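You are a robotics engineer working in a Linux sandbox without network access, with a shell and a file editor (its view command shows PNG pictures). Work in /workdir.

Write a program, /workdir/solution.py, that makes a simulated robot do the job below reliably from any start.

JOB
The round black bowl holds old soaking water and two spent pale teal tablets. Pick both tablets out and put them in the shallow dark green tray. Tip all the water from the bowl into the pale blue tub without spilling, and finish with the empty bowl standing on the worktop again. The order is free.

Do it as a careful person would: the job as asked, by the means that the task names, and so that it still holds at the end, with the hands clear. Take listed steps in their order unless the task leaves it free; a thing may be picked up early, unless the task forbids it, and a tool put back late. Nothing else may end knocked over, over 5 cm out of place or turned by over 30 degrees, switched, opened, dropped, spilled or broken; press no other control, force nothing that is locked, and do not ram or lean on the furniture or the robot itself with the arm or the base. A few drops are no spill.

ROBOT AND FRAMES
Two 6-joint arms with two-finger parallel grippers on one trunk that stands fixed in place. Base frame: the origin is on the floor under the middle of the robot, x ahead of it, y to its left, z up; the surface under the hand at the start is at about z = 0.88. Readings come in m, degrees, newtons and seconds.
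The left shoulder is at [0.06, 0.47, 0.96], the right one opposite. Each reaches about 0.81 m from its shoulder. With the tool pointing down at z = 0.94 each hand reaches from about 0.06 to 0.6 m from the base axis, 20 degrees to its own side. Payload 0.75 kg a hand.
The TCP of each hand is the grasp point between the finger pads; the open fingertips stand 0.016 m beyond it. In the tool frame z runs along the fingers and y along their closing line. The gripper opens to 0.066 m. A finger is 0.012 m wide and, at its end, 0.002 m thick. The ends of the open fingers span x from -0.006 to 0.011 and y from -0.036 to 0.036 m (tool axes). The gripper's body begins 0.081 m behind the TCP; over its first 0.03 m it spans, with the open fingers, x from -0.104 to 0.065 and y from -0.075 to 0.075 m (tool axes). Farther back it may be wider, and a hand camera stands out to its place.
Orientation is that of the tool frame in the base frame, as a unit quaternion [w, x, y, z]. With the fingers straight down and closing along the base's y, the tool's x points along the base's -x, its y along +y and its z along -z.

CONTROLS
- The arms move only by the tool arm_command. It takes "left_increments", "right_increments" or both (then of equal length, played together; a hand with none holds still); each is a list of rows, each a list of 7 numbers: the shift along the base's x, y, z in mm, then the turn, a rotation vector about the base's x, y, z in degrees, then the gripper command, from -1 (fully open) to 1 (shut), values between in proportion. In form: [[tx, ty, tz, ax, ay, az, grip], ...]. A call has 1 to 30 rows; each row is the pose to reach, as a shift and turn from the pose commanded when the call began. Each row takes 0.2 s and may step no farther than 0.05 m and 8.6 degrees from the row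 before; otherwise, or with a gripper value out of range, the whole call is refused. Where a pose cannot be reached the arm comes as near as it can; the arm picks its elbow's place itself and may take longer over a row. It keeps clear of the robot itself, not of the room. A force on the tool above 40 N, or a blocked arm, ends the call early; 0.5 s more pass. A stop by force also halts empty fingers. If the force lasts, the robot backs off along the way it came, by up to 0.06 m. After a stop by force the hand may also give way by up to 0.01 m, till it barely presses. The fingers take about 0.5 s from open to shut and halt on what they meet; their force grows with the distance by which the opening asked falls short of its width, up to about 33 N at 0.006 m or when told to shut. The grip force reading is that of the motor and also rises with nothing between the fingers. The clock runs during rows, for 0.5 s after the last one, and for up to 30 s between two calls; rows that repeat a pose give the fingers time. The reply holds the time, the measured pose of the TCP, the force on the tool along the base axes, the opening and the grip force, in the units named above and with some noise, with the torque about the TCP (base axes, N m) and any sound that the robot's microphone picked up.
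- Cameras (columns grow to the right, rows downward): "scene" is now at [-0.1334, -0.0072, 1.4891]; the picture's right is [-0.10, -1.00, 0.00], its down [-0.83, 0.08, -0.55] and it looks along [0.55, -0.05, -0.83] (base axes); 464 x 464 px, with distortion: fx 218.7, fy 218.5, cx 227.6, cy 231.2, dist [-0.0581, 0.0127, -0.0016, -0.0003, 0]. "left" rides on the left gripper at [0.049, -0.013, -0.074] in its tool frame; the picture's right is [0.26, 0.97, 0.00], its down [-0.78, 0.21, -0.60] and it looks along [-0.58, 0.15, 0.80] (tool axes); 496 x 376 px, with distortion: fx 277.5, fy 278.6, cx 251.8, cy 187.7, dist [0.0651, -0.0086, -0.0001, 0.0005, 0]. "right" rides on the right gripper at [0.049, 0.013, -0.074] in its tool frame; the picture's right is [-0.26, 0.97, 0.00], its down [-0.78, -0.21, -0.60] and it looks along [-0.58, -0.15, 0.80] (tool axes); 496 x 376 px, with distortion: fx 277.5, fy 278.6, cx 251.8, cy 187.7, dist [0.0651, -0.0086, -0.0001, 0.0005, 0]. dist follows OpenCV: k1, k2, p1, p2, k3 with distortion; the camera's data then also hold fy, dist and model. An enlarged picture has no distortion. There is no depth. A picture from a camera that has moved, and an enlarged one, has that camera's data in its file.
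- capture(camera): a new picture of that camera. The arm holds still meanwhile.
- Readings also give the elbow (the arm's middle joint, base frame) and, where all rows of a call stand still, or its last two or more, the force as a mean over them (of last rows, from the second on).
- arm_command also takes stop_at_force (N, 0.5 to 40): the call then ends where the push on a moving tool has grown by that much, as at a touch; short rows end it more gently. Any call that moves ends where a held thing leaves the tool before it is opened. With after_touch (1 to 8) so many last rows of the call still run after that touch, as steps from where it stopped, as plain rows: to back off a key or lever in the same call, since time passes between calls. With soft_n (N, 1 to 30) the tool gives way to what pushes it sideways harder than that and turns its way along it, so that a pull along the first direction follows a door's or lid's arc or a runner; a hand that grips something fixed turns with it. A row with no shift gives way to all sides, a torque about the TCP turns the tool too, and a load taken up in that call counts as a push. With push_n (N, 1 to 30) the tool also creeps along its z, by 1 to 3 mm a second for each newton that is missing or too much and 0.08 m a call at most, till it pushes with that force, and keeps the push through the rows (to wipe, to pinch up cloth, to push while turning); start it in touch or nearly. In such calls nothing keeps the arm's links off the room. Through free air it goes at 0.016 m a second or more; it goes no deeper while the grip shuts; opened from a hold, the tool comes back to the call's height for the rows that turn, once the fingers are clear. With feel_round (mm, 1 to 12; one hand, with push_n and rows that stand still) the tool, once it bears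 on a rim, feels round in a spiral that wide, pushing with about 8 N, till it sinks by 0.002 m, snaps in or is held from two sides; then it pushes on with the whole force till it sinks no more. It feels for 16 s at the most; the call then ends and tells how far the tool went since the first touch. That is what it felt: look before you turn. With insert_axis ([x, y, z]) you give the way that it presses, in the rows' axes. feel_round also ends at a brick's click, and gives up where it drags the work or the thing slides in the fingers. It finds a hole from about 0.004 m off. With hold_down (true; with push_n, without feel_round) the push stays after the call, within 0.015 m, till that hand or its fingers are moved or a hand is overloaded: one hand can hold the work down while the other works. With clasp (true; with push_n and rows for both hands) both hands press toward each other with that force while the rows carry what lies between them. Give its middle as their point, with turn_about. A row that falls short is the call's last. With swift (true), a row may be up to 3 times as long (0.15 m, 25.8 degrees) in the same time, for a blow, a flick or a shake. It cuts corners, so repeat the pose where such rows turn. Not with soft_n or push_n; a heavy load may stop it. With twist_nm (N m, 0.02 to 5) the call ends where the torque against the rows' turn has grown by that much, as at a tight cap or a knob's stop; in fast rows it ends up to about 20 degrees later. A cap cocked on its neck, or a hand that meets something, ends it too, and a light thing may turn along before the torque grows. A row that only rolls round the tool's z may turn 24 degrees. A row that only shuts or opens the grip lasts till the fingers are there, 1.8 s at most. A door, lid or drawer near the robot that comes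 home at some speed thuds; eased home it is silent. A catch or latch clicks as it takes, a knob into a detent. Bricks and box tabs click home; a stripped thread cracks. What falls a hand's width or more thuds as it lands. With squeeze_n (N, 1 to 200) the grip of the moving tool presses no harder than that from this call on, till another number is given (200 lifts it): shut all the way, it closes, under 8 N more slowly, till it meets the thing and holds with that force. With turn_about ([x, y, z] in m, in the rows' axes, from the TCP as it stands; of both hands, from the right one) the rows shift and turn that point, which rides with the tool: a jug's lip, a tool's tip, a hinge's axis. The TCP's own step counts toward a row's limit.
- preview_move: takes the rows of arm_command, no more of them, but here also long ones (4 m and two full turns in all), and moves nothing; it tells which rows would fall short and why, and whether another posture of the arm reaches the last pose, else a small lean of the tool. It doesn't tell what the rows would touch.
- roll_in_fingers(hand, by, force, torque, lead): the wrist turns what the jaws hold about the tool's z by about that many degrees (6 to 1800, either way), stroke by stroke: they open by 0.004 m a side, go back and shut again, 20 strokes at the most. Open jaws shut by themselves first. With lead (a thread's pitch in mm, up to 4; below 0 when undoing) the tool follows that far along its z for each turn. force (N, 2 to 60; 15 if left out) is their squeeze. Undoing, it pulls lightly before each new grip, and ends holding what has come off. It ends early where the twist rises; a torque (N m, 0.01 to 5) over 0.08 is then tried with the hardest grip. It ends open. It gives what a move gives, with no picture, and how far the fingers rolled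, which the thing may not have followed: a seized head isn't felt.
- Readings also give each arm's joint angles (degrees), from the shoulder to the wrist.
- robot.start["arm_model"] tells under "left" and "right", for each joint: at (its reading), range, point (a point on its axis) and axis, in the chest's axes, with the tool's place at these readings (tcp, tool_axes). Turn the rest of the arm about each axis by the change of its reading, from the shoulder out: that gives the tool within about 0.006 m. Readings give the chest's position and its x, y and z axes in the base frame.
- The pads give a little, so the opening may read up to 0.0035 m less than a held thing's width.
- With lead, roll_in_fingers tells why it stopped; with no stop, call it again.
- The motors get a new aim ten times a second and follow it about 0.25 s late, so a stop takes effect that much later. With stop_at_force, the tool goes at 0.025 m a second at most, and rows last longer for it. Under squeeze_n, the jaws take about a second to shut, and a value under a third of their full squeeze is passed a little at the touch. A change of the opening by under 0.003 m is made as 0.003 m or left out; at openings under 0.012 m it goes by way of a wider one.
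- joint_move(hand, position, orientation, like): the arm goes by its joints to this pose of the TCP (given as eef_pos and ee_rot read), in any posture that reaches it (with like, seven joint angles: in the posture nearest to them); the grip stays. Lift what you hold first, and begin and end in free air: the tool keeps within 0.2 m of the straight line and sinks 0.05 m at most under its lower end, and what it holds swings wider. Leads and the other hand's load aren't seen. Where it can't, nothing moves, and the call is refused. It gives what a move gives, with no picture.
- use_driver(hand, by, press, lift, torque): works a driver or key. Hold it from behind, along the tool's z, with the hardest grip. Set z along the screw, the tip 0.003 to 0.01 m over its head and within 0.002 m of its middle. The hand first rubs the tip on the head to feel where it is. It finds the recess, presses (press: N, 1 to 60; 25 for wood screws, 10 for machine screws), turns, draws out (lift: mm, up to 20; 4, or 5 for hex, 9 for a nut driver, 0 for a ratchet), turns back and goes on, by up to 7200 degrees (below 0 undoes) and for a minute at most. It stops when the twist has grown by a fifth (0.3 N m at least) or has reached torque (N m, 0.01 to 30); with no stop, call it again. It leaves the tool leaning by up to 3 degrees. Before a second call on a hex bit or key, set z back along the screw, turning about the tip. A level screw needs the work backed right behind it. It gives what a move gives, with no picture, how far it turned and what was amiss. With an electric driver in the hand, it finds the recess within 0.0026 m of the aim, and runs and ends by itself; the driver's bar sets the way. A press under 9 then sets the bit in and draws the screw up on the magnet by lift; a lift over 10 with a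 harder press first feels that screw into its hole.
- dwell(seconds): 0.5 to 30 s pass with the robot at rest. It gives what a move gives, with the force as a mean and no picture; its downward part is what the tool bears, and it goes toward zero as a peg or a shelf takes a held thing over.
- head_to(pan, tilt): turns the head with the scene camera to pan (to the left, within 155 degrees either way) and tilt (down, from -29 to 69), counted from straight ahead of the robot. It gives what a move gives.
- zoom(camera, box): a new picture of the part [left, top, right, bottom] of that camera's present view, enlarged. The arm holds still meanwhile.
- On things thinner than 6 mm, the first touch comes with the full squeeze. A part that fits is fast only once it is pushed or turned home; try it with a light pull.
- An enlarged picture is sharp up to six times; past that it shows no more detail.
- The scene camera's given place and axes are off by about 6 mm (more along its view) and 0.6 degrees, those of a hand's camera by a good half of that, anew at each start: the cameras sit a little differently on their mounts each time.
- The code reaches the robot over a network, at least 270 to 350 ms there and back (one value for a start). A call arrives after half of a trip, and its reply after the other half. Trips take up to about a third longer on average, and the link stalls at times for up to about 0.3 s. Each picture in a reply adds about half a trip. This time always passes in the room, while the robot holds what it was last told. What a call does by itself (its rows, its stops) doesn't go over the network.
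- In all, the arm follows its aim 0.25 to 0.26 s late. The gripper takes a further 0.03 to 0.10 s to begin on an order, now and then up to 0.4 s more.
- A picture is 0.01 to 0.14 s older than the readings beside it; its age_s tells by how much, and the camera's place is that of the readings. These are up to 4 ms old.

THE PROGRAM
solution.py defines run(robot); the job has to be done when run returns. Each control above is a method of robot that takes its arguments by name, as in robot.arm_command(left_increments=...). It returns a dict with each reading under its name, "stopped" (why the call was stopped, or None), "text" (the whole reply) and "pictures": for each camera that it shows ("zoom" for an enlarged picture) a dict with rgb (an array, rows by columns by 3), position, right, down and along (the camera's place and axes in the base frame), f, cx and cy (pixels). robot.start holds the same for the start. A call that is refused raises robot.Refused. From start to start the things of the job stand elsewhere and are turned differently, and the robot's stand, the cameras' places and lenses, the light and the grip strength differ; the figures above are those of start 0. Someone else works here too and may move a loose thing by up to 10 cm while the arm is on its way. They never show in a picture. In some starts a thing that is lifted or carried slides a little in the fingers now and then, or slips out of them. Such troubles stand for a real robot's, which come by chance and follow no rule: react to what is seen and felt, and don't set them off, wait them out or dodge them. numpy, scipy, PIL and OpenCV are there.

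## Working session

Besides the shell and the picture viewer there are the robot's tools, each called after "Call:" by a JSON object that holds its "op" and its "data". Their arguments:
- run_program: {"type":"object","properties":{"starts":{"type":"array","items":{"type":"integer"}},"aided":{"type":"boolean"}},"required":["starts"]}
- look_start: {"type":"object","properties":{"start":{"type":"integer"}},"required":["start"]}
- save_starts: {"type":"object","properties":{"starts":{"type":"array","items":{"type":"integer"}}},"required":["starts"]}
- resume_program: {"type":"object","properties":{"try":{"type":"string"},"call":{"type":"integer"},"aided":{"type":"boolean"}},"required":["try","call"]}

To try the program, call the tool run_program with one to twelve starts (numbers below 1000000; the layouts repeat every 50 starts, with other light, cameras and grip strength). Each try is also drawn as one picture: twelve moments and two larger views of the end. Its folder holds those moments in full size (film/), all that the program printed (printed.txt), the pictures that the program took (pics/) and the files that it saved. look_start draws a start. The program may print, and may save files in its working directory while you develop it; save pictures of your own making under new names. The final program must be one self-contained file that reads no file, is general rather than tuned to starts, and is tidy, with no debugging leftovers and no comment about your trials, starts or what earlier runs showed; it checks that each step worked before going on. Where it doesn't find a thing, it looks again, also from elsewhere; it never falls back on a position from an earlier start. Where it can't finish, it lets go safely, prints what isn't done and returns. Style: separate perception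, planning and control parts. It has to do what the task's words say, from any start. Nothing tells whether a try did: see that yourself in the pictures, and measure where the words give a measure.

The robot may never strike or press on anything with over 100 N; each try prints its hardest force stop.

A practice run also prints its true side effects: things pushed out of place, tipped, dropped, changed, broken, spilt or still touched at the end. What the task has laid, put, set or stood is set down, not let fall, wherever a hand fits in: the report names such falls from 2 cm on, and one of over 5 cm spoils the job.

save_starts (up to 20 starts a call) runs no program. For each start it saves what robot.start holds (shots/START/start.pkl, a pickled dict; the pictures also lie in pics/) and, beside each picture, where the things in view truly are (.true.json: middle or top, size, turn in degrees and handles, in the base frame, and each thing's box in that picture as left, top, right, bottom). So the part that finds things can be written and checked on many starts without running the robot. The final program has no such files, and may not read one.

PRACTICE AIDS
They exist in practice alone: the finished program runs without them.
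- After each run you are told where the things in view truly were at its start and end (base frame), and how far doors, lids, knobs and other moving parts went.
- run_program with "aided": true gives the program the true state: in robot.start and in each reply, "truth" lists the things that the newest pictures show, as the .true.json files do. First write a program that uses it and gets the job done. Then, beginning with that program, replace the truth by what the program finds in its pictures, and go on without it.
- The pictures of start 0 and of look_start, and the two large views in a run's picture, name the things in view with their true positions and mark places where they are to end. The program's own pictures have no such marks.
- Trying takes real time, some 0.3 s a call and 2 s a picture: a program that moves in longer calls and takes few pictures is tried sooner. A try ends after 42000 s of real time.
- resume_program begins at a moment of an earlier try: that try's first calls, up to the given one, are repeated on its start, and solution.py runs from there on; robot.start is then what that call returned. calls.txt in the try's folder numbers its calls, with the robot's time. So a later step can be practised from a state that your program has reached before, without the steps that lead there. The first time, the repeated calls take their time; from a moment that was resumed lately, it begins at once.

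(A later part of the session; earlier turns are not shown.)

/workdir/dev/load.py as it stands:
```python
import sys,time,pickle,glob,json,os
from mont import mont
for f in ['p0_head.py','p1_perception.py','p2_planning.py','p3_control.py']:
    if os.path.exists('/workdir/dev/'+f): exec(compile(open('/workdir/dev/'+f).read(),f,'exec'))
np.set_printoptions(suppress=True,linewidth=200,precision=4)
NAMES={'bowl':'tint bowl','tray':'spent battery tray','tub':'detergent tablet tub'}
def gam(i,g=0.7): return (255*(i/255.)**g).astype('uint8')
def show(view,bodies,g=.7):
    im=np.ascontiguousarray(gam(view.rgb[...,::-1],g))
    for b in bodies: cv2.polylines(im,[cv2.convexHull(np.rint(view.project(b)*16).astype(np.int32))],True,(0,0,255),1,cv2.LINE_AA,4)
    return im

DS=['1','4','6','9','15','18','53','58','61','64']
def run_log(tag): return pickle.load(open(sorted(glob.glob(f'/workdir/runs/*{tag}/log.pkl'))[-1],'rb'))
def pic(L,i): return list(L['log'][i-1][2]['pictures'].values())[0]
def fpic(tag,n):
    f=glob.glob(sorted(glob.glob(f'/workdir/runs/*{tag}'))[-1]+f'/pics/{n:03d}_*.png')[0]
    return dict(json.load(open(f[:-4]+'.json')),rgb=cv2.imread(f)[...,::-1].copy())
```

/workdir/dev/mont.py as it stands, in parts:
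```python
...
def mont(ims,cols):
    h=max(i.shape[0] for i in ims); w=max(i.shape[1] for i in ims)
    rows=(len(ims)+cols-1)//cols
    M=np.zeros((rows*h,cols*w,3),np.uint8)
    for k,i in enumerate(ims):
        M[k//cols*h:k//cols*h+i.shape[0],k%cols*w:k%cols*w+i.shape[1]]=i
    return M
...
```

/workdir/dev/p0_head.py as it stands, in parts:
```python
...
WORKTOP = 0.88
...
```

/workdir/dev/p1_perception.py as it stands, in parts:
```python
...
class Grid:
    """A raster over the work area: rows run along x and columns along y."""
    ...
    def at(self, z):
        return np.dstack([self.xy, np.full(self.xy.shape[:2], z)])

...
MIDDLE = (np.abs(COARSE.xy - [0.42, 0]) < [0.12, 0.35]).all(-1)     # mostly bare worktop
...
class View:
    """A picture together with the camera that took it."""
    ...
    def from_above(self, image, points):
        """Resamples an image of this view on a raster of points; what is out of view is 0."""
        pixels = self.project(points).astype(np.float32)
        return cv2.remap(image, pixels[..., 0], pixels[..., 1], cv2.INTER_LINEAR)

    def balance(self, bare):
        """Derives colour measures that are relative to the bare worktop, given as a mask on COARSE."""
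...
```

```bash
cd /workdir/dev; sed -n 1,300p p3_control.py
```

```text
# ------------------------------------------------------------------------------------- control

HEAD_POSES = ((0, 47), (12, 42), (-12, 52))
PINCHES = [(side, lean) for side in (1, -1) for lean in range(-30, 31, 10)]
TABLET_SQUEEZE, FULL_SQUEEZE = 12, 200
MOST_SETBACKS = 4


class Arm:
    """One arm, driven in true poses: the error of its readings is learnt from the looks of its camera."""

    def __init__(self, robot, hand):
        self.robot, self.hand = robot, hand
        self.reach, self.calibration = Reach(hand), Calibration(hand)
        self.take(robot.start)
        self.grip, self.parked = -1.0, False
        self.nominal = self.reading.inverse() @ View(robot.start["pictures"][hand]).pose
        self.mount, self.mount_support = self.nominal, 0.0

    def take(self, reply):
        self.reading, self.gap = read_pose(reply, self.hand), reply[self.hand + "_finger_gap"]
        self.upward_force = reply[self.hand + "_force"][2]

    @property
    def pose(self):
        return self.calibration.true(self.reading)

    @property
    def tip(self):
        return self.pose.apply(TIP)

    @property
    def parts(self):
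        forearm = self.reach.forearm(self.pose)[[0, -1], None] + np.stack(combinations(*[(-0.03, 0.03)] * 3), -1)
        return [self.pose.apply(HAND_BODY), self.pose.apply(both_fingers(self.gap, 0.07)), forearm.reshape(-1, 3)]

    def send(self, poses, **options):
        """Plays one row for each pose, counted from where the hand is."""
        rows = [[*(goal.position - self.reading.position) * 1000, *turn_between(self.reading.axes, goal.axes), self.grip]
                for goal in map(self.calibration.as_read, poses)]
        reply = self.robot.arm_command(**{self.hand + "_increments": rows}, **options)
        self.take(reply)
        self.parked = False
        if reply["stopped"]:
            raise Trouble(f"the {self.hand} arm was stopped: {reply['stopped']}")

    def follow(self, waypoints, step=0.025, step_angle=5.0, batch=20):
        """Moves through waypoints in rows of at most step and step_angle, and aims anew after each batch of rows."""
        poses = [self.reach.pulled_in(pose) for start, end in zip([self.pose, *waypoints], waypoints)
                 for pose in glide(start, end, step, step_angle)]
        for first in range(0, len(poses), batch):
            rows = glide(self.pose, poses[first], 1.3 * step, 1.3 * step_angle) + poses[first + 1:first + batch]
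            if len(rows) >= 30:
                raise Trouble(f"the {self.hand} arm does not follow its path")
            self.send(rows + rows[-1:])

    def go(self, goal, tolerance=0.006, **pace):
        """Moves to a goal, and corrects for the give of the joints."""
        goal = self.reach.pulled_in(goal)
        for _ in range(4):
            self.follow([goal], **pace)
            if np.linalg.norm(goal.position - self.pose.position) < tolerance:
                break

    def rise(self, level, way=UP):
        """Draws back along a way until the fingertips are at a level."""
        if self.tip[2] < level - 0.006:
            self.go(self.pose.moved(way / way[2] * (level - self.tip[2])), step=0.012)

    def travel(self, goal):
        """Goes to a goal with the fingertips above all vessels."""
        level = RIM_LEVEL + 0.035
        self.rise(level)
        goal = goal.moved(max(level - goal.apply(TIP)[2], 0) * UP)
        self.follow(self.reach.route(self.pose, goal, 0.025), step=0.03, step_angle=5.5)

    def lower(self, goal, way=UP, beyond=0.0):
        """Steps down the line through a goal till it is beyond it or bears on something; tells the height left."""
        friction = None
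        height = self.pose.position[2] - goal.position[2]
        for _ in range(int(height / 0.005) + 14):
            if height < 0.001 - beyond:
                break
            step = float(np.clip(0.4 * height, 0.003, 0.008))
            self.follow([goal.moved(way / way[2] * (height - step))])
            before, height = height, self.pose.position[2] - goal.position[2]
            if before - height > 0.35 * step:
                friction = max(friction or 5.0, self.upward_force)
            elif self.upward_force > (friction + 2.5 if friction else 15.0):
                break
        return height

    def set_gap(self, gap, **options):
        self.grip = 1 - 2 * gap / FULL_GAP
        self.send([self.pose] * 4, **options)

    def look(self, worktop):
        """A view from the hand camera. Where it shows enough of the worktop, it corrects the hand's pose."""
        view = View(self.robot.capture(camera=self.hand)["pictures"][self.hand])
        self.reading = view.pose @ self.nominal.inverse()
        view = view.seen_from(self.pose @ self.mount)
        located = worktop.locate(view)
        if located is not None:
            view = located
            if self.gap > FULL_GAP - 0.001:
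                mount, support = calibrate_mount(view, self.nominal, self.gap)
                if support > max(self.mount_support + 0.02, 0.4):
                    self.mount, self.mount_support = mount, support
            self.calibration.learn(self.reading, view.pose, self.mount)
            self.reach.shoulder = SHOULDERS[self.hand] + self.calibration.offsets[6:]
        in_the_way = [finger_points(self.gap, side, (0, 0.06)) for side in (-1, 1)]
        if self.grip == 1:
            in_the_way.append(SHAPES["tablet"] * [1.4, 1.4, 1] + TIP - TABLET_HEIGHT * UP)
        return view.balance(worktop.bare).blinded([self.pose.apply(body) for body in in_the_way])

    def park(self):
        if not self.parked:
            self.rise(RIM_LEVEL + 0.035)
            self.grip = -1.0
            self.travel(Pose(np.array([0.3, SHOULDERS[self.hand][1], 1.16]), DOWN))
            self.parked = True


class Head:
    """The scene camera."""

    def __init__(self, robot):
        self.robot, self.offset, self.bare, self.wide = robot, np.zeros(3), MIDDLE, None

    def corrected(self, picture):
        view = View(picture)
        return view.seen_from(view.pose.moved(view.pose.axes @ self.offset)).balance(self.bare)

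    def overview(self, pan, tilt):
        self.robot.head_to(pan=pan, tilt=tilt)
        self.wide = self.corrected(self.robot.capture(camera="scene")["pictures"]["scene"])
        return self.wide

    def close_up(self, point, spread):
        """An enlarged picture around a point; spread is half its width over its distance."""
        half = spread * self.wide.lens[0, 0]
        middle = np.clip(self.wide.project(point), half, np.array(self.wide.rgb.shape[1::-1]) - half)
        box = [int(value) for value in (*middle - half, *middle + half)]
        return self.corrected(self.robot.zoom(camera="scene", box=box)["pictures"]["zoom"])

    def work_area(self):
        return self.close_up(np.array([0.45, 0.02, WORKTOP]), 0.45)


class Job:
    """The steps of the job. After a setback it puts down what it holds, looks afresh and goes on."""

    def __init__(self, robot):
        self.robot, self.head = robot, Head(robot)
        self.arms = [Arm(robot, hand) for hand in HANDS]
        self.worktop = self.scene = None
        self.tiles = []
        self.carrier = self.hold = None     # the arm that carries something; its pose on the bowl if it is that
        self.tablets_placed = self.poured = self.bowl_stands = False
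        self.setbacks = 0

    @property
    def left_to_do(self):
        steps = {"putting both tablets in the tray": self.tablets_placed, "emptying the bowl into the tub": self.poured,
                 "standing the empty bowl on the worktop": self.bowl_stands}
        return [step for step, done in steps.items() if not done]

    def do(self):
        while self.left_to_do and self.setbacks < MOST_SETBACKS:
            try:
                self.let_go()
                self.survey()
                self.move_tablets()
                if not self.poured:
                    self.empty_bowl()
                self.check_result()
            except (Trouble, self.robot.Refused) as trouble:
                print("Setback:", trouble)
                self.setbacks += 1
        try:
            self.let_go()
        except (Trouble, self.robot.Refused) as trouble:
            print("Could not clear the hands:", trouble)
        print("Not done: " + "; ".join(self.left_to_do) if self.left_to_do else "Done.")

    # Looking

    def survey(self):
        """Finds the vessels and maps the worktop, with the hands parked."""
        vessels = dict.fromkeys(VESSELS)
        for pan, tilt in np.roll(HEAD_POSES, -(self.setbacks // 3), 0).tolist():
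            wide = self.head.overview(pan, tilt)
            bowl = find_vessel(wide, "bowl")
            if bowl is not None:
                self.head.offset = self.head.offset + range_error(self.head.close_up(bowl.foot + 0.03 * UP, 0.15), bowl)
                view = self.head.work_area()
                vessels = {name: find_vessel(view, name) or find_vessel(wide, name) for name in VESSELS}
                if all(vessels.values()):
                    break
        else:
            raise Trouble("could not find the " + " or the ".join(name for name in VESSELS if not vessels[name]))
        self.tiles = [self.head.close_up(np.array([0.45, y, WORKTOP]), 0.27) for y in (0, 0.3, -0.3)]
        self.worktop = WorktopMap(self.tiles)
        self.head.bare = self.worktop.bare
        self.scene = Scene(vessels, self.worktop)

    def use(self, arm):
        """Readies an arm: the other one is parked, and its camera has seen its fingers over bare worktop."""
        for other in self.arms:
            if other is not arm:
                other.park()
        spots = self.scene.free_spots(0.04)
        for x, share in ((0.38, 0.55), (0.42, 0.3), (0.36, 0.75)):
            if not arm.mount_support:
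                self.aim(arm, min(spots, key=lambda spot: np.linalg.norm(spot[:2] - [x, share * arm.reach.shoulder[1]])))
                arm.look(self.worktop)
        if not arm.mount_support:
            raise Trouble(f"the {arm.hand} camera does not make out the worktop")
        return arm

    @property
    def distance(self):
        """From how far a hand camera looks; it varies after setbacks."""
        return (0.2, 0.24, 0.18)[self.setbacks % 3]

    def aim(self, arm, target, near=None):
        """Points the camera of an open hand at a target."""
        pose = plan_look(arm.reach, arm.mount, target, self.distance, near).pose
        if pose is None:
            raise Trouble(f"the {arm.hand} camera cannot be brought near enough")
        arm.rise(RIM_LEVEL + 0.035)
        arm.grip = -1.0
        arm.travel(pose)

    def observe(self, arm, name):
        """Looks with a hand at a vessel, if one is named, and at the tablets; tells how far the vessel has moved."""
        view, known = arm.look(self.worktop), self.scene.vessels.get(name)
        if known is not None:
            vessel = find_vessel(view, name, known)
            if vessel is not None:
                self.scene.update(vessel)
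            elif not self.anything_moved() and has_left(view, known):
                raise Trouble(f"the {name} is not where it was")
        self.look_for_tablets(view, name)
        return 0.0 if known is None else known.distance(self.scene.vessels[name].foot)

    def look_for_tablets(self, view, name):
        """Notes the tablets that a view shows in a vessel or, with no name, on the bare worktop."""
        if name is None:
            found = find_tablets(view, ndimage.binary_fill_holes(self.scene.free), WORKTOP)
        else:
            found = find_tablets(view, self.scene.vessels[name].outside_by(COARSE.at(WORKTOP)) < -0.01, WORKTOP + FLOOR)
        self.scene.note_tablets(name, [tablet for tablet in found if self.scene.holder(tablet) == name])

    def inspect(self, name):
        """Looks into a vessel from above, with the hand that can do it best."""
        def target():
            return self.scene.vessels[name].foot + 0.5 * self.scene.vessels[name].height * UP

        def fitness(arm):
            return (plan_look(arm.reach, arm.mount, target(), self.distance).score
                    - 20 * np.linalg.norm(target() - arm.reach.shoulder) - 10 * arm.parked)

        arm = self.use(max(self.arms, key=fitness))
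        for _ in range(3):
            self.aim(arm, target())
            if self.observe(arm, name) < 0.03:
                break

    def anything_moved(self):
        """Follows the vessels with the scene camera, past the arms and what they carry."""
        parts = [part for arm in self.arms for part in arm.parts]
        if self.hold is not None:
            parts.append(self.carried_bowl.apply(SHAPES["bowl"]))
        view, moved = self.head.work_area().blinded(parts), False
        for name, known in list(self.scene.vessels.items()):
            if (name != "bowl" or self.hold is None) and has_left(view, known):
                vessel = find_vessel(view, name, known)
                if vessel is None:
                    raise Trouble(f"the {name} is not where it was")
                moved |= self.scene.update(vessel) > 0.008
        return moved

    # The tablets

    def find_all_tablets(self):
        searches = [lambda: self.look_for_tablets(self.head.close_up(self.scene.vessels["tray"].foot, 0.15), "tray"),
                    lambda: self.inspect("bowl"),
                    *[lambda tile=tile: self.look_for_tablets(tile, None) for tile in self.tiles],
                    lambda: self.inspect("tray"), lambda: self.inspect("tub")]
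        for search in searches:
            if len(self.scene.tablets) < 2:
                search()

    def move_tablets(self):
        self.find_all_tablets()
        for _ in range(6):
            waiting = [tablet for tablet in self.scene.tablets if self.scene.holder(tablet) != "tray"]
```

```bash
cd /workdir/dev; sed -n 300,570p p3_control.py; cat dev_log.py mk.sh
```

```text
            waiting = [tablet for tablet in self.scene.tablets if self.scene.holder(tablet) != "tray"]
            self.tablets_placed = len(self.scene.tablets_in("tray")) >= 2
            if not waiting:
                if not self.tablets_placed and self.setbacks < 3:
                    raise Trouble("a tablet is nowhere to be seen")
                return
            options = [(arm, tablet, plan_pick(self.scene, arm.reach, tablet)) for arm in self.arms for tablet in waiting]
            options = [(arm, tablet, pick) for arm, tablet, pick in options if pick.pose is not None
                       and plan_place(self.scene, arm.reach, tray_spots(self.scene), pick.pose).pose is not None]
            if options:
                arm, tablet, pick = max(options, key=lambda option: option[2].score + 0.002 * (not option[0].parked))
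                if self.pick_tablet(self.use(arm), tablet, pick.pose):
                    self.place_tablet(arm)
            elif self.scene.tablets_in("bowl"):
                self.bring_bowl_nearer("tray")
                self.inspect("bowl")
            else:
                raise Trouble("a tablet lies out of reach")
        raise Trouble("the tablets did not get into the tray")

    def sight_tablet(self, arm, tablet, slack):
        """The tablet as a hand sees it now, or None if it is no longer within slack of its place."""
        place = tablet.foot.copy()
        self.observe(arm, self.scene.holder(tablet))
        return next((tablet for tablet in self.scene.tablets if tablet.distance(place) < slack), None)

    def pick_tablet(self, arm, tablet, grasp):
        """Takes a tablet; False if it has moved so far that the grasp must be planned again."""
        self.aim(arm, tablet.foot + 0.025 * UP, grasp.axes)
        tablet = self.sight_tablet(arm, tablet, 0.012)
        grasp = tablet and plan_pick(self.scene, arm.reach, tablet, grasp.axes).pose
        if grasp is None:
            return False
        arm.set_gap(TABLET_GAP)
        arm.follow([tips_at(grasp, RIM_LEVEL + 0.015)], step=0.012)
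        aimed = tablet.foot.copy()
        tablet = self.sight_tablet(arm, tablet, 0.006)
        if tablet is None:
            return False
        grasp, way = grasp.moved(tablet.foot - aimed), -grasp.axes[:, 2]
        if arm.lower(grasp, way, beyond=0.002) > 0.004:
            arm.rise(RIM_LEVEL + 0.02, way)
            raise Trouble("the fingers did not get down to the tablet")
        arm.set_gap(0.0, squeeze_n=TABLET_SQUEEZE)
        if not 0.004 < arm.gap < 0.028:
            arm.set_gap(TABLET_GAP)
            arm.rise(RIM_LEVEL + 0.02, way)
            raise Trouble("the fingers missed the tablet")
        self.carrier = arm
        self.scene.tablets.remove(tablet)
        arm.rise(RIM_LEVEL + 0.01, way)
        return True

    def carry_tablet(self, spots, grasp):
        """Takes the held tablet low over the best of some spots; gives the pose in which to let it go."""
        arm = self.carrier
        place = plan_place(self.scene, arm.reach, spots, grasp).pose
        if place is None:
            raise Trouble("there is no place within reach for the tablet")
        arm.follow(tablet_route(self.scene, arm.reach, arm.pose, place), step=0.012, batch=2)
        return place

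    def place_tablet(self, arm):
        grasp = arm.pose
        for _ in range(4):
            place = self.carry_tablet(tray_spots(self.scene), grasp)
            moved = self.observe(arm, "tray")
            if moved < 0.008 and self.scene.tablet_clearance(place.apply(holding_points(0.01))) > 0:
                break
        else:
            raise Trouble("the tray does not stay in one place")
        before = len(self.scene.tablets_in("tray"))
        self.set_tablet_down(arm, place)
        self.aim(arm, self.scene.vessels["tray"].foot, place.axes)
        self.observe(arm, "tray")
        if len(self.scene.tablets_in("tray")) <= before:
            raise Trouble("the tablet does not show in the tray")

    def set_tablet_down(self, arm, place):
        if arm.gap < 0.004:
            raise Trouble("the tablet has left the fingers")
        if arm.lower(place) > 0.015:
            raise Trouble("something is in the way of the tablet")
        arm.set_gap(TABLET_GAP + 0.003)
        self.carrier = None

    # The bowl

    def plan_hold(self, purpose):
        """The arm, hold and bowl pose that suit taking the bowl to the pose that purpose(reach, hold) chooses."""
        spot, options = self.scene.vessels["bowl"].foot[None], []
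        for arm, (side, lean) in itertools.product(self.arms, PINCHES):
            hold = pinch(side, lean)
            goal = purpose(arm.reach, hold)
            taking = goal.pose and plan_standing(self.scene, arm.reach, hold, spot, towards=bearing(goal.pose.axes[:, 0]))
            if taking and taking.pose and can_carry(arm.reach, hold, taking.pose, goal.pose):
                options.append((taking.score + goal.score - 0.0003 * abs(lean), arm, hold, taking.pose))
        return max(options, key=lambda option: option[0], default=[None])[1:]

    def take_bowl(self, purpose):
        """Pinches the bowl's rim and lifts it; gives its pose before that, or None if no hold suits the purpose."""
        for _ in range(4):
            plan = self.plan_hold(purpose)
            if not plan:
                return None
            arm, hold, bowl = plan
            self.aim(self.use(arm), bowl.position + 0.03 * UP, (bowl @ hold).axes)
            moved = self.observe(arm, "bowl")
            bowl = plan_standing(self.scene, arm.reach, hold, self.scene.vessels["bowl"].foot[None],
                                 towards=bearing(bowl.axes[:, 0]), turns=np.arange(-20, 21, 5)).pose
            if moved < 0.03 and bowl is not None:
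                arm.set_gap(RIM_GAP)
                arm.travel(bowl @ hold)
                arm.follow([(bowl @ hold).moved((PINCH_DEPTH + 0.02) * UP)], step=0.012)
                arm.look(self.worktop)
                if not self.anything_moved():
                    break
        else:
            raise Trouble("the bowl does not stay in one place")
        if arm.lower(bowl @ hold) > 0.006:
            raise Trouble("the fingers did not get over the bowl's rim")
        arm.set_gap(0.0, squeeze_n=FULL_SQUEEZE)
        self.carrier, self.hold = arm, hold
        self.check_hold()
        return bowl

    @property
    def carried_bowl(self):
        return self.carrier.pose @ self.hold.inverse()

    def check_hold(self):
        if self.carrier.gap < 0.0003:
            raise Trouble("the bowl is not in the fingers")

    def right_bowl(self):
        """Brings the carried bowl upright if it is tipped; gives its bearing."""
        if self.carried_bowl.axes[2, 2] < 0.985:
            self.carrier.follow(righting_route(self.carrier.reach, self.hold, self.carried_bowl), step=0.015, batch=6)
        return bearing(self.carried_bowl.axes[:, 0])

    def carry_bowl(self, bowl):
        """Lifts the upright bowl to carrying height and takes it over a pose."""
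        route = bowl_route(self.carrier.reach, self.hold, self.carried_bowl, bowl)
        self.carrier.go(route[0], step=0.012)
        self.check_hold()
        self.carrier.follow(route, step=0.018, batch=4)
        self.check_hold()

    def free_stand(self, reach, hold, wanted, slack=0.0, towards=0.0):
        """A free place for the bowl within slack of a wanted point, or else as near to it as can be."""
        spots = self.scene.free_spots(BOWL_RADIUS + 0.014, ["bowl"])[::5]
        cost = (np.maximum(np.linalg.norm((spots - wanted)[:, :2], axis=1) - slack, 0)
                + 0.1 * self.scene.vessels["bowl"].distance(spots))
        nearest = np.argsort(cost)[:300]
        return plan_standing(self.scene, reach, hold, spots[nearest], cost[nearest], towards, np.arange(-180, 180, 30))

    def stand_bowl(self, bowl=None, wanted=None, slack=0.0):
        """Sets the carried bowl down in a given pose or, without one or if it is taken, on a free place."""
        arm, hold = self.carrier, self.hold
        wanted = self.scene.vessels["bowl"].foot if wanted is None else wanted
        for _ in range(3):
            towards = self.right_bowl()
            bowl = bowl or self.free_stand(arm.reach, hold, wanted, slack, towards).pose
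            if bowl is None:
                break
            self.carry_bowl(bowl)
            with contextlib.suppress(Trouble):      # a vessel that is out of sight must not keep the bowl in the air
                self.anything_moved()
            if all(self.scene.vessels[name].outside_by(bowl.position) > BOWL_RADIUS + 0.004 for name in BOX_SIZES):
                arm.follow([(bowl @ hold).moved(0.04 * UP)], step=0.01)
                if arm.lower(bowl @ hold, beyond=0.012) < 0.022:
                    arm.set_gap(RIM_GAP)
                    self.carrier = self.hold = None
                    self.scene.update(Thing("bowl", bowl.position))
                    arm.rise(RIM_LEVEL + 0.035)
                    return
                self.scene.free &= Thing("bowl", bowl.position).outside_by(COARSE.xy) > 0
            bowl = None
        raise Trouble("there is no free place for the bowl")

    def bring_bowl_nearer(self, name):
        """Moves the bowl well within reach of the arm that serves a vessel best."""
        wanted = min(SHOULDERS.values(), key=self.scene.vessels[name].distance)
        slack = 0.45 if name == "tray" else 0.6
        if self.take_bowl(lambda reach, hold: self.free_stand(reach, hold, wanted, slack)) is None:
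            raise Trouble("the bowl is out of reach")
        arm = self.carrier
        self.stand_bowl(wanted=wanted, slack=slack)
        arm.park()
        self.anything_moved()

    def empty_bowl(self):
        def start_of_pour(reach, hold):
            pour = plan_pour(self.scene, reach, hold)
            return Choice(pour.pose and pour.pose[0], pour.score)

        for _ in range(3):
            stand = self.take_bowl(start_of_pour)
            if stand is not None:
                break
            self.bring_bowl_nearer("tub")
        else:
            raise Trouble("no hand can take the bowl to the tub")
        self.pour(self.carrier)
        self.stand_bowl(stand)

    def pour(self, arm):
        """Tips the bowl a little, checks the tub once more, and then tips it slowly past level."""
        for _ in range(4):
            bowls = plan_pour(self.scene, arm.reach, self.hold, self.right_bowl()).pose
            if bowls is None or not can_carry(arm.reach, self.hold, self.carried_bowl, bowls[0]):
                raise Trouble("the tub is out of reach")
            tools = bowls @ self.hold
            self.carry_bowl(bowls[0])
            arm.follow(tools[:READY + 1], step=0.01, step_angle=3.1, batch=3)
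            arm.look(self.worktop)
            arm.go(tools[READY], step=0.01)
            if not self.anything_moved():
                break
        else:
            raise Trouble("the tub does not stay in one place")
        arm.go(tools[READY + 1], tolerance=0.004, step=0.005)
        for tool in tools[READY + 2:]:
            self.check_hold()
            arm.follow([tool], step=0.004, step_angle=1.0)
        self.robot.dwell(seconds=3)
        self.poured = True

    # The end

    def check_result(self):
        """Looks at everything afresh, with the hands parked."""
        for arm in self.arms:
            arm.park()
        self.anything_moved()
        view = self.head.close_up(self.scene.vessels["bowl"].foot + 0.03 * UP, 0.15)
        bowl = find_vessel(view, "bowl", self.scene.vessels["bowl"])
        if bowl is None:
            raise Trouble("the bowl does not stand where it was set down")
        self.scene.tablets = []
        self.find_all_tablets()
        self.tablets_placed = len(self.scene.tablets_in("tray")) >= 2
        self.poured = self.bowl_stands = not holds_water(view, bowl)
        if self.left_to_do:
            raise Trouble("the last look does not bear out " + self.left_to_do[0])

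    def let_go(self):
        """Sets down whatever is carried, and parks both hands."""
        arm = self.carrier
        if arm and self.hold is not None and arm.gap >= 0.0003:
            self.stand_bowl()
        elif arm and self.hold is None and arm.gap > 0.004:
            spots = self.scene.free_spots(0.05)[::20]
            cost = (np.linalg.norm(spots[:, :2] - [0.36, 0.55 * arm.reach.shoulder[1]], axis=1)
                    + (self.scene.vessels["tray"].distance(spots) < 0.2))
            self.set_tablet_down(arm, self.carry_tablet(spots[np.argsort(cost)[:60]], arm.pose))
        elif arm:
            arm.set_gap(RIM_GAP)
        self.carrier = self.hold = None
        for arm in self.arms:
            arm.park()


def run(robot):
    Job(robot).do()


import pickle
class Logged:
    def __init__(s,r): s.r=r; s.start=r.start; s.Refused=r.Refused; s.log=[]; s.notes=[]
    def __getattr__(s,n):
        def f(**k):
            o=getattr(s.r,n)(**k); s.log.append((n,k,o)); return o
        return f
def _fmt(x):
    if isinstance(x,Thing): return '%s(%.4f %.4f y%.0f s%.2f)'%(x.name,*x.foot[:2],x.yaw,x.support)
    if isinstance(x,(list,tuple)): return '['+' '.join(map(_fmt,x))+']'
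    if isinstance(x,Pose): return 'P%s yaw%.0f lean%.0f'%(x.position.round(4),bearing(-x.axes[:,0]),lean_of(x)) if x.position.ndim==1 else 'Poses'
    if isinstance(x,(float,np.ndarray)): return str(np.round(x,4))
    return type(x).__name__ if isinstance(x,(View,Arm)) else str(x)
def note(*a): LOG.notes.append((len(LOG.log),' '.join(map(_fmt,a))))
def _wrap(owner,name,after):
    g=globals(); f=g[name] if owner is None else getattr(owner,name)
    def w(*a,**k):
        try: r=f(*a,**k)
        except Trouble as e: note(name,'TROUBLE',str(e)[:150]); raise
        note(name,*after(r,*a)); return r
    if owner is None: g[name]=w
    else: setattr(owner,name,w)
_wrap(None,'find_vessel',lambda r,v,n,*a:[n,r])
_wrap(None,'find_tablets',lambda r,*a:[r])
_wrap(None,'has_left',lambda r,v,t:[t.name,bool(r)])
_wrap(None,'holds_water',lambda r,*a:[bool(r)])
_wrap(WorktopMap,'locate',lambda r,*a:[r is not None])
_wrap(None,'range_error',lambda r,*a:[r])
_wrap(Arm,'look',lambda r,s,*a:[s.hand,(s.calibration.error(s.reading)*[[1000],[1]]).ravel().round(1),'off',(s.calibration.offsets*np.r_[[1]*6,[1000]*3]).round(1),'rest',(s.calibration.unexplained*np.r_[[1000]*3,1,1,1]).round(1),'mount',((s.mount.position-s.nominal.position)*1000).round(1),float(s.mount_support)])
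_wrap(Arm,'lower',lambda r,s,g,*a:[s.hand,'miss',((s.pose.position-g.position)*1000).round(1),'F',s.upward_force,g,'margin',float(s.reach.margin(g))])
_wrap(Arm,'set_gap',lambda r,s,g:[s.hand,g,'->',s.gap])
for _n in ('pick_tablet','place_tablet','take_bowl','stand_bowl','pour','check_result','survey','move_tablets','bring_bowl_nearer','anything_moved'): _wrap(Job,_n,lambda r,*a:[r])
_run=run
def run(robot):
    global LOG
    LOG=Logged(robot)
    try: _run(LOG)
    finally:
        if 'replay' not in vars(type(robot)): pickle.dump(dict(start=robot.start,log=LOG.log,notes=LOG.notes),open('log.pkl','wb'))
#!/bin/bash
cd /workdir/dev; cat p0_head.py p1_perception.py p2_planning.py p3_control.py "$@" > ../solution.py
```

```bash
cd /workdir/dev; ls ../runs | tail -12; ls ../runs/017_start3 ../runs/017_start3/film; cat t28.py; cat calls.py; cat tr.py; cat pics.py; cat notes.py
```

```text
014_start2
014_start3
014_start4
014_start7
015_start16
016_start16
017_start1
017_start16
017_start2
017_start3
017_start4
017_start7
../runs/017_start3:
calls.txt
film
film.png
log.pkl
pics
printed.txt
solution.py

../runs/017_start3/film:
00_0s.png
01_29s.png
02_48s.png
03_73s.png
04_91s.png
05_116s.png
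06_137s.png
07_173s.png
08_206s.png
09_255s.png
10_302s.png
11_356s.png
from load import *
ims=[]
for tag in sys.argv[1:]:
    L=run_log(tag); z=[i+1 for i,(n,k,o) in enumerate(L['log']) if n=='zoom']
    box=L['log'][z[-2]-1][1]['box']; same=[i for i in z if abs(L['log'][i-1][1]['box'][2]-L['log'][i-1][1]['box'][0]-box[2]+box[0])<3 and L['log'][i-3][0]=='capture']
    a,b=View(pic(L,same[-1])).balance(MIDDLE),View(pic(L,z[-2])).balance(MIDDLE)
    T={t['name']:t for t in L['start']['truth']}; c=np.array(T[NAMES['tub']]['centre'])
    G=Grid(.0008,c[:2]-.18,c[:2]+.18).at(WORKTOP)
    A,B=[v.from_above(v.brightness,G)[::-1,::-1] for v in (a,b)]
    d=B/(A+.05); d=d/cv2.medianBlur(d,5) if 0 else d-cv2.GaussianBlur(d,(0,0),8)
    ims+=[np.dstack([np.clip(B*150,0,255)]*3).astype('uint8'),np.dstack([np.clip(128+d*700,0,255)]*3).astype('uint8')]
cv2.imwrite('v.png',mont(ims[::2]+ims[1::2],len(ims)//2))
# calls.py RUN lo hi hand : per-call rows, readings, truth of held things
from load import *
L=run_log(sys.argv[1]); h=sys.argv[4]; last=None
for i,(n,k,o) in enumerate(L['log']):
    if h+'_eef_pos' not in o: 
        if int(sys.argv[2])<=i+1<=int(sys.argv[3]): print(i+1,n)
        continue
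    p=read_pose(o,h)
    if int(sys.argv[2])<=i+1<=int(sys.argv[3]):
        rows=np.array(k.get(h+'_increments',np.zeros((1,7))))
        near=[t for t in o['truth'] if t['name'] in('cleaning tablet','tint bowl') and np.linalg.norm(np.array(t['centre'])-p.position)<.085]
        T=' '.join('%s%s t%.0f'%(t['name'][-4:],(np.array(t['centre'])*1000).round().astype(int),t['tilt']) for t in near)
        print(i+1,'t%.1f'%o['clock'],len(rows),'cmd',rows[-1,:6].round().astype(int),'miss',((p.position-last.position)*1000-rows[-1,:3]).round().astype(int),'at',(p.position*1000).round().astype(int),'gap %.1f'%(o[h+'_finger_gap']*1000),'F',np.round(o[h+'_force']).astype(int),T,(o['stopped'] or '')[:50],o.get('sound',''))
    last=p
# tr.py RUN [lo hi] : changes of the true places during a run
import pickle,sys,glob,numpy as np
L=pickle.load(open(sorted(glob.glob(f'/workdir/runs/*{sys.argv[1]}/log.pkl'))[-1],'rb'))
lo,hi=(int(sys.argv[2]),int(sys.argv[3])) if len(sys.argv)>3 else (0,9999)
S={'tint bowl':'bowl','spent battery tray':'tray','detergent tablet tub':'tub','cleaning tablet':'tab'}
last={}
for i,(n,k,o) in enumerate(L['log']):
    out=[]; cur={}
    for t in o.get('truth',[]):
        if t['name'] in S: cur.setdefault(S[t['name']],[]).append(np.r_[t['centre'],t['tilt']/3000])
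    for key,vs in cur.items():
        for v in vs:
            if not any(np.abs(v-w).max()<.0016 for w in last.get(key,[])):
                out.append('%s(%.0f %.0f %.0f%s)'%(key,*v[:3]*1000,' t%.0f'%(v[3]*3000) if v[3] else '')); 
                l=last.setdefault(key,[])
                if len(l)>=(2 if key=='tab' else 1):
                    others=[w for w in l if not any(u is not v and np.abs(u-w).max()<.0016 for u in vs)] or l
                    w=min(others,key=lambda w:np.abs(v-w).max()); last[key]=l=[u for u in l if u is not w]
                l.append(v)
    if out and lo<=i+1<=hi: print(i+1,n[:4],*out,end=' | ')
print()
import pickle,sys,glob,cv2,numpy as np
from mont import mont
L=pickle.load(open(glob.glob(f'/workdir/runs/*{sys.argv[1]}/log.pkl')[0],'rb'))
lo,hi=int(sys.argv[2]),int(sys.argv[3]); cams=sys.argv[4].split(','); sc=float(sys.argv[5]) if len(sys.argv)>5 else .8
ims=[]
for i,(n,k,o) in enumerate(L['log']):
    for c,p in o['pictures'].items():
        if lo<=i+1<=hi and (c in cams or cams==['all']):
            im=cv2.resize((255*(p['rgb'][...,::-1]/255.)**.75).astype('uint8'),None,fx=sc,fy=sc,interpolation=cv2.INTER_AREA); cv2.putText(im,str(i+1),(4,18),0,.6,(0,255,255),2); ims.append(im)
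cv2.imwrite('/workdir/dev/v.png',mont(ims,min(len(ims),int(1900/ims[0].shape[1]),int(np.ceil(len(ims)**.5*1.3)))))
import pickle,sys,glob
L=pickle.load(open(glob.glob(f'/workdir/runs/*{sys.argv[1]}/log.pkl')[0],'rb'))
for n,t in L['notes']:
    if len(sys.argv)<3 or any(w in t for w in sys.argv[2:]): print(n,t.replace('np.float64','').replace('array','').replace('  ',' '))
```

```bash
cd /workdir/dev; python notes.py 017_start3 | tail -45 | cut -c1-220; cat ../runs/017_start3/printed.txt
```

```text
116 set_gap left 0.035 -> 0.0355
120 locate True
120 look left [-0.6 18.9 -6.1 4. -0.6 2.3] off [-0.2 0.1 0.3 3.4 2.3 -1.9 -1.9 6. -0.7] rest [-0.6 -0.2 -0.3 -0.1 -0.4 0. ] mount [-2.4 0.7 1.3] 0.6353
120 find_vessel tray tray(0.4664 0.0684 y95 s1.00)
120 find_tablets [tablet(0.4955 0.0503 y0 s1.00) tablet(0.4652 0.0677 y0 s1.00)]
120 place_tablet None
120 move_tablets None
123 locate True
123 look right [-3.6 20.1 -0.  4.8 1.2 0.7] off [ 0.3 0.1 -0.4 4.5 -1.4 -1.  1.  1.5 -0.1] rest [ 0.  0.1 -0.1 0.  0.  0. ] mount [-2.9 1.7 3.2] 0.6344
126 locate True
126 look right [-8.9 14.5 2.5 3.6 2.8 2. ] off [-0.2 0.1 -0.3 4.5 -1.4 -1.5 -0.1 3.8 -0.3] rest [ 0.6 -0.6 -0.6 0.1 0.1 0. ] mount [-2.9 1.7 3.2] 0.6344
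126 find_vessel bowl bowl(0.3014 0.0887 y0 s0.89)
126 find_tablets []
127 set_gap right 0.026 -> 0.026
130 locate False
130 look right [-9.1 14.7 1.6 3.6 3.2 1.3] off [-0.2 0.1 -0.3 4.5 -1.4 -1.5 -0.1 3.8 -0.3] rest [ 0.6 -0.6 -0.6 0.1 0.1 0. ] mount [-2.9 1.7 3.2] 0.6344
131 has_left bowl True
131 find_vessel bowl bowl(0.3006 0.0887 y0 s0.96)
131 has_left tray False
131 has_left tub False
131 anything_moved False
141 lower right miss [ 0.1 0.3 -1.4] F 5.9 P[0.2821 0.0454 0.932 ] yaw-28 lean-10 margin 0.0414
142 set_gap right 0.0 -> 0.0021
142 take_bowl P[0.3014 0.0887 0.88 ] yaw61 lean-0
159 locate False
159 look right [-3.1 17.1 4.2 4.5 1.3 0.8] off [-0.2 0.1 -0.3 4.5 -1.4 -1.5 -0.1 3.8 -0.3] rest [ 0.6 -0.6 -0.6 0.1 0.1 0. ] mount [-2.9 1.7 3.2] 0.6344
161 has_left tray False
161 has_left tub False
161 anything_moved False
186 pour None
201 has_left tray False
201 has_left tub False
201 anything_moved False
211 lower right miss [-0.3 0.9 -1.8] F 13.7 P[0.2821 0.0454 0.932 ] yaw-28 lean-10 margin 0.0414
212 set_gap right 0.026 -> 0.026
214 stand_bowl None
217 has_left bowl True
217 find_vessel bowl bowl(0.3060 0.0868 y0 s0.95)
217 has_left tray False
217 has_left tub False
217 anything_moved False
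218 find_vessel bowl bowl(0.3056 0.0862 y-0 s0.97)
219 find_tablets [tablet(0.4645 0.0675 y0 s1.00) tablet(0.4952 0.0502 y0 s0.97)]
219 holds_water False
219 check_result None
Done.
```

```bash
cd /workdir/dev; python t28.py 017_start3 017_start1 017_start2 017_start7; python calls.py 017_start3 158 196 right | cut -c1-200
```

```text
158 t254.4 3 cmd [-5 -4 19  4 -2  0] miss [1 1 2] at [ 433 -101 1005] gap 2.1 F [20 17  5] bowl[391 -72 995] t30  
159 capture
160 t256.4 2 cmd [-1 -1 -2  0  0  0] miss [0 0 1] at [ 431 -102 1004] gap 2.1 F [19 17  4] bowl[389 -73 993] t30  
161 zoom
162 t259.3 8 cmd [ -2   0 -34   3  -1   1] miss [-3 -2 -1] at [ 427 -105  969] gap 2.1 F [18 14  1] bowl[387 -76 959] t33  
163 t261.1 5 cmd [ 1  1 -1  3 -1  0] miss [1 1 0] at [ 429 -103  969] gap 2.1 F [18 15  0] bowl[390 -73 960] t36  
164 t262.7 4 cmd [-2 -1 -1  3 -1  0] miss [0 0 1] at [ 427 -105  968] gap 2.1 F [17 14  1] bowl[389 -75 960] t39  
165 t264.6 5 cmd [-1  0 -2  3 -1  0] miss [0 0 0] at [ 426 -105  965] gap 2.1 F [19 14 -1] bowl[389 -75 959] t42  
166 t266.4 5 cmd [-2 -1 -1  3 -1  1] miss [-1  0  0] at [ 423 -106  964] gap 2.1 F [16 13 -1] bowl[388 -77 959] t45  
167 t268.0 4 cmd [-1 -1 -2  3 -1  0] miss [0 0 2] at [ 423 -107  964] gap 2.1 F [17 13 -2] bowl[389 -78 960] t48  
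168 t269.6 4 cmd [-2  0 -3  3 -1  1] miss [-1 -1  0] at [ 420 -108  960] gap 2.1 F [16 12 -2] bowl[387 -80 958] t51  
169 t271.2 4 cmd [-1  0 -2  3 -1  0] miss [0 1 1] at [ 418 -108  959] gap 2.1 F [16 11 -2] bowl[388 -80 958] t54  
170 t273.0 5 cmd [-2 -2 -2  3 -1  1] miss [0 0 0] at [ 417 -110  957] gap 2.1 F [16 11 -3] bowl[387 -82 956] t57  
171 t274.6 4 cmd [-2 -1 -1  3 -1  1] miss [0 1 1] at [ 414 -110  956] gap 2.1 F [16 10 -4] bowl[386 -83 956] t60  
172 t276.4 5 cmd [-2 -2 -2  3 -1  0] miss [ 0 -1  0] at [ 413 -113  955] gap 2.1 F [16  9 -4] bowl[386 -87 955] t63  
173 t278.1 4 cmd [-2  0 -2  3 -1  0] miss [1 1 3] at [ 412 -112  957] gap 2.1 F [13  8 -4] bowl[386 -87 957] t66  
174 t279.7 4 cmd [-3 -2 -5  3  0  0] miss [ 0 -1  2] at [ 409 -115  954] gap 2.1 F [11  8 -2] bowl[384 -91 956] t69  
175 t281.3 4 cmd [-2 -1 -4  3 -1  0] miss [0 1 7] at [ 408 -116  957] gap 2.1 F [6 6 1] bowl[384 -92 959] t72  
176 t282.9 4 cmd [-2 -2 -7  3  0  0] miss [0 0 7] at [ 406 -118  957] gap 2.1 F [1 3 5] bowl[383 -95 959] t75  
177 t284.6 4 cmd [-2 -2 -5  3  0  0] miss [-1 -1  1] at [ 403 -121  952] gap 2.1 F [1 2 4] bowl[381 -98 955] t78  
178 t286.2 4 cmd [-1 -1  1  3 -1  0] miss [ 1  1 -1] at [ 403 -121  952] gap 2.1 F [2 1 5] bowl[381 -99 955] t81  
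179 t287.8 4 cmd [-2 -3  3  3 -1  0] miss [-1  1  0] at [ 400 -123  954] gap 2.1 F [1 3 6] bowl[ 379 -102  959] t83  
180 t289.6 5 cmd [-1 -3  1  3 -1  0] miss [-1 -1  0] at [ 398 -127  955] gap 2.1 F [0 1 5] bowl[ 378 -106  960] t86  
181 t291.5 5 cmd [-1 -1  2  3 -1  0] miss [1 2 0] at [ 398 -127  957] gap 2.1 F [3 3 5] bowl[ 379 -106  962] t90  
182 t293.1 4 cmd [-2 -4  5  3  0  0] miss [ 0  0 -2] at [ 396 -130  960] gap 2.1 F [1 2 5] bowl[ 376 -110  967] t92  
183 t294.9 5 cmd [-1 -3  7  3 -1  0] miss [0 0 2] at [ 394 -133  968] gap 2.1 F [3 2 5] bowl[ 375 -113  976] t95  
184 t296.5 4 cmd [-1 -2  3  3 -1  0] miss [0 1 0] at [ 393 -135  972] gap 2.1 F [3 2 5] bowl[ 374 -116  980] t98  
185 t298.2 4 cmd [-1 -3  5  3  0  0] miss [ 0 -1  0] at [ 392 -140  976] gap 2.1 F [0 1 5] bowl[ 373 -120  985] t102  
186 t302.1 1 cmd [0 0 0 0 0 0] miss [ 0  0 -1] at [ 392 -140  976] gap 2.1 F [-2  1  4] bowl[ 373 -121  984] t101  
187 t304.3 7 cmd [ 11  15  25 -21   5  -1] miss [  0  -3 -20] at [ 403 -127  980] gap 2.1 F [  0  -1 -11] bowl[ 381 -104  987] t80  
188 t306.9 8 cmd [ 13  13  31 -20   3  -2] miss [ 2  0 10] at [ 418 -114 1022] gap 2.1 F [-9 -6 -6] bowl[ 388  -86 1023] t62  
189 t309.1 7 cmd [ 10   7  -3 -20   7  -3] miss [-2 -1  7] at [ 426 -107 1025] gap 2.1 F [-14 -12  -7] bowl[ 387  -77 1018] t41  
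190 t311.3 7 cmd [ -1  -2  -7 -20   7  -3] miss [1 0 0] at [ 426 -110 1018] gap 2.1 F [-19 -18 -10] bowl[ 381  -83 1003] t20  
191 t313.6 7 cmd [-56 -55  -7 -14   5  -1] miss [  4   3 -12] at [ 374 -161 1000] gap 2.1 F [16 16  2] bowl[ 324 -138  981] t4  
192 t315.2 4 cmd [-21 -21   9  -4   0   0] miss [1 1 2] at [ 354 -181 1012] gap 2.1 F [16 15  3] bowl[ 304 -160  990] t0  
193 t316.4 2 cmd [ 0  0 -2  0  0  0] miss [-1 -1  1] at [ 353 -182 1010] gap 2.1 F [16 15  4] bowl[ 302 -160  989] t0  
194 t318.2 5 cmd [ -3  -9  -2   1  -1 -12] miss [-2  1 -1] at [ 348 -189 1008] gap 2.1 F [15 15  3] bowl[ 302 -159  987] t0  
195 t320.0 5 cmd [ -5  22   0   1  -1 -16] miss [-1 -5  7] at [ 342 -172 1014] gap 2.1 F [-4 -5 -4] bowl[ 305 -131  994] t1  
196 t321.9 5 cmd [ -8  42  -8   1   0 -16] miss [-1 -1  5] at [ 332 -130 1011] gap 2.1 F [-12 -13  -6] bowl[307 -83 992] t1  Traceback (most recent call last):
  File "/workdir/dev/t28.py", line 6, in <module>
    a,b=View(pic(L,same[-1])).balance(MIDDLE),View(pic(L,z[-2])).balance(MIDDLE)
                   ~~~~^^^^
IndexError: list index out of range
```

View /workdir/dev/v.png

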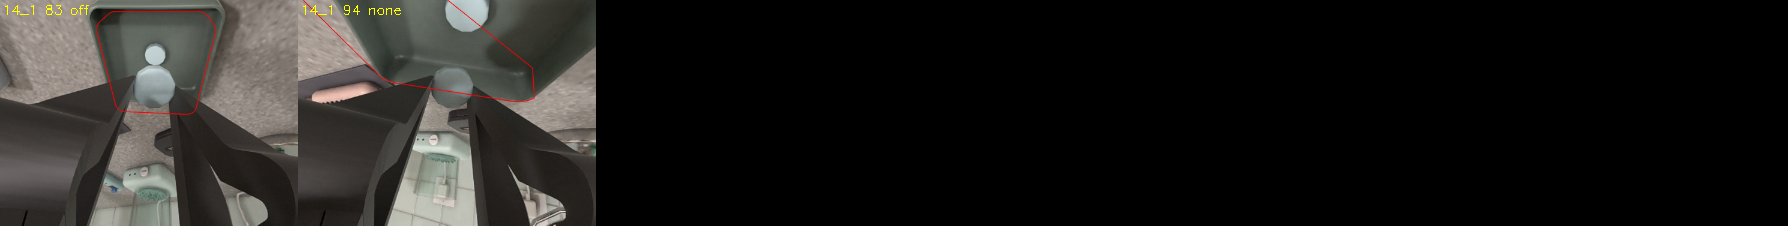

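```bash
cd /workdir/dev; cat load.py; cat > t28.py <<'E'
from load import *
ims=[]
for tag in sys.argv[1:]:
    L=run_log(tag); z=[i+1 for i,(n,k,o) in enumerate(L['log']) if n=='zoom']
    w=lambda i:L['log'][i-1][1]['box'][2]-L['log'][i-1][1]['box'][0]
    wide=[i for i in z if w(i)>170]
    a,b=View(pic(L,wide[0])).balance(MIDDLE),View(pic(L,wide[-1])).balance(MIDDLE)
    T={t['name']:t for t in L['start']['truth']}; c=np.array(T[NAMES['tub']]['centre'])
    G=Grid(.0008,c[:2]-.18,c[:2]+.18).at(WORKTOP)
    A,B=[v.from_above(v.brightness,G)[::-1,::-1] for v in (a,b)]
    d=B/(A+.05); d=d-cv2.GaussianBlur(d,(0,0),8)
    ims+=[np.dstack([np.clip(B*150,0,255)]*3).astype('uint8'),np.dstack([np.clip(128+d*700,0,255)]*3).astype('uint8')]
cv2.imwrite('v.png',mont(ims[::2]+ims[1::2],len(ims)//2))
E
python t28.py 017_start3 017_start1 017_start2 017_start7
```

```text
import sys,time,pickle,glob,json,os
from mont import mont
for f in ['p0_head.py','p1_perception.py','p2_planning.py','p3_control.py']:
    if os.path.exists('/workdir/dev/'+f): exec(compile(open('/workdir/dev/'+f).read(),f,'exec'))
np.set_printoptions(suppress=True,linewidth=200,precision=4)
NAMES={'bowl':'tint bowl','tray':'spent battery tray','tub':'detergent tablet tub'}
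def gam(i,g=0.7): return (255*(i/255.)**g).astype('uint8')
def show(view,bodies,g=.7):
    im=np.ascontiguousarray(gam(view.rgb[...,::-1],g))
    for b in bodies: cv2.polylines(im,[cv2.convexHull(np.rint(view.project(b)*16).astype(np.int32))],True,(0,0,255),1,cv2.LINE_AA,4)
    return im

DS=['1','4','6','9','15','18','53','58','61','64']
def run_log(tag): return pickle.load(open(sorted(glob.glob(f'/workdir/runs/*{tag}/log.pkl'))[-1],'rb'))
def pic(L,i): return list(L['log'][i-1][2]['pictures'].values())[0]
def fpic(tag,n):
    f=glob.glob(sorted(glob.glob(f'/workdir/runs/*{tag}'))[-1]+f'/pics/{n:03d}_*.png')[0]
    return dict(json.load(open(f[:-4]+'.json')),rgb=cv2.imread(f)[...,::-1].copy())
```

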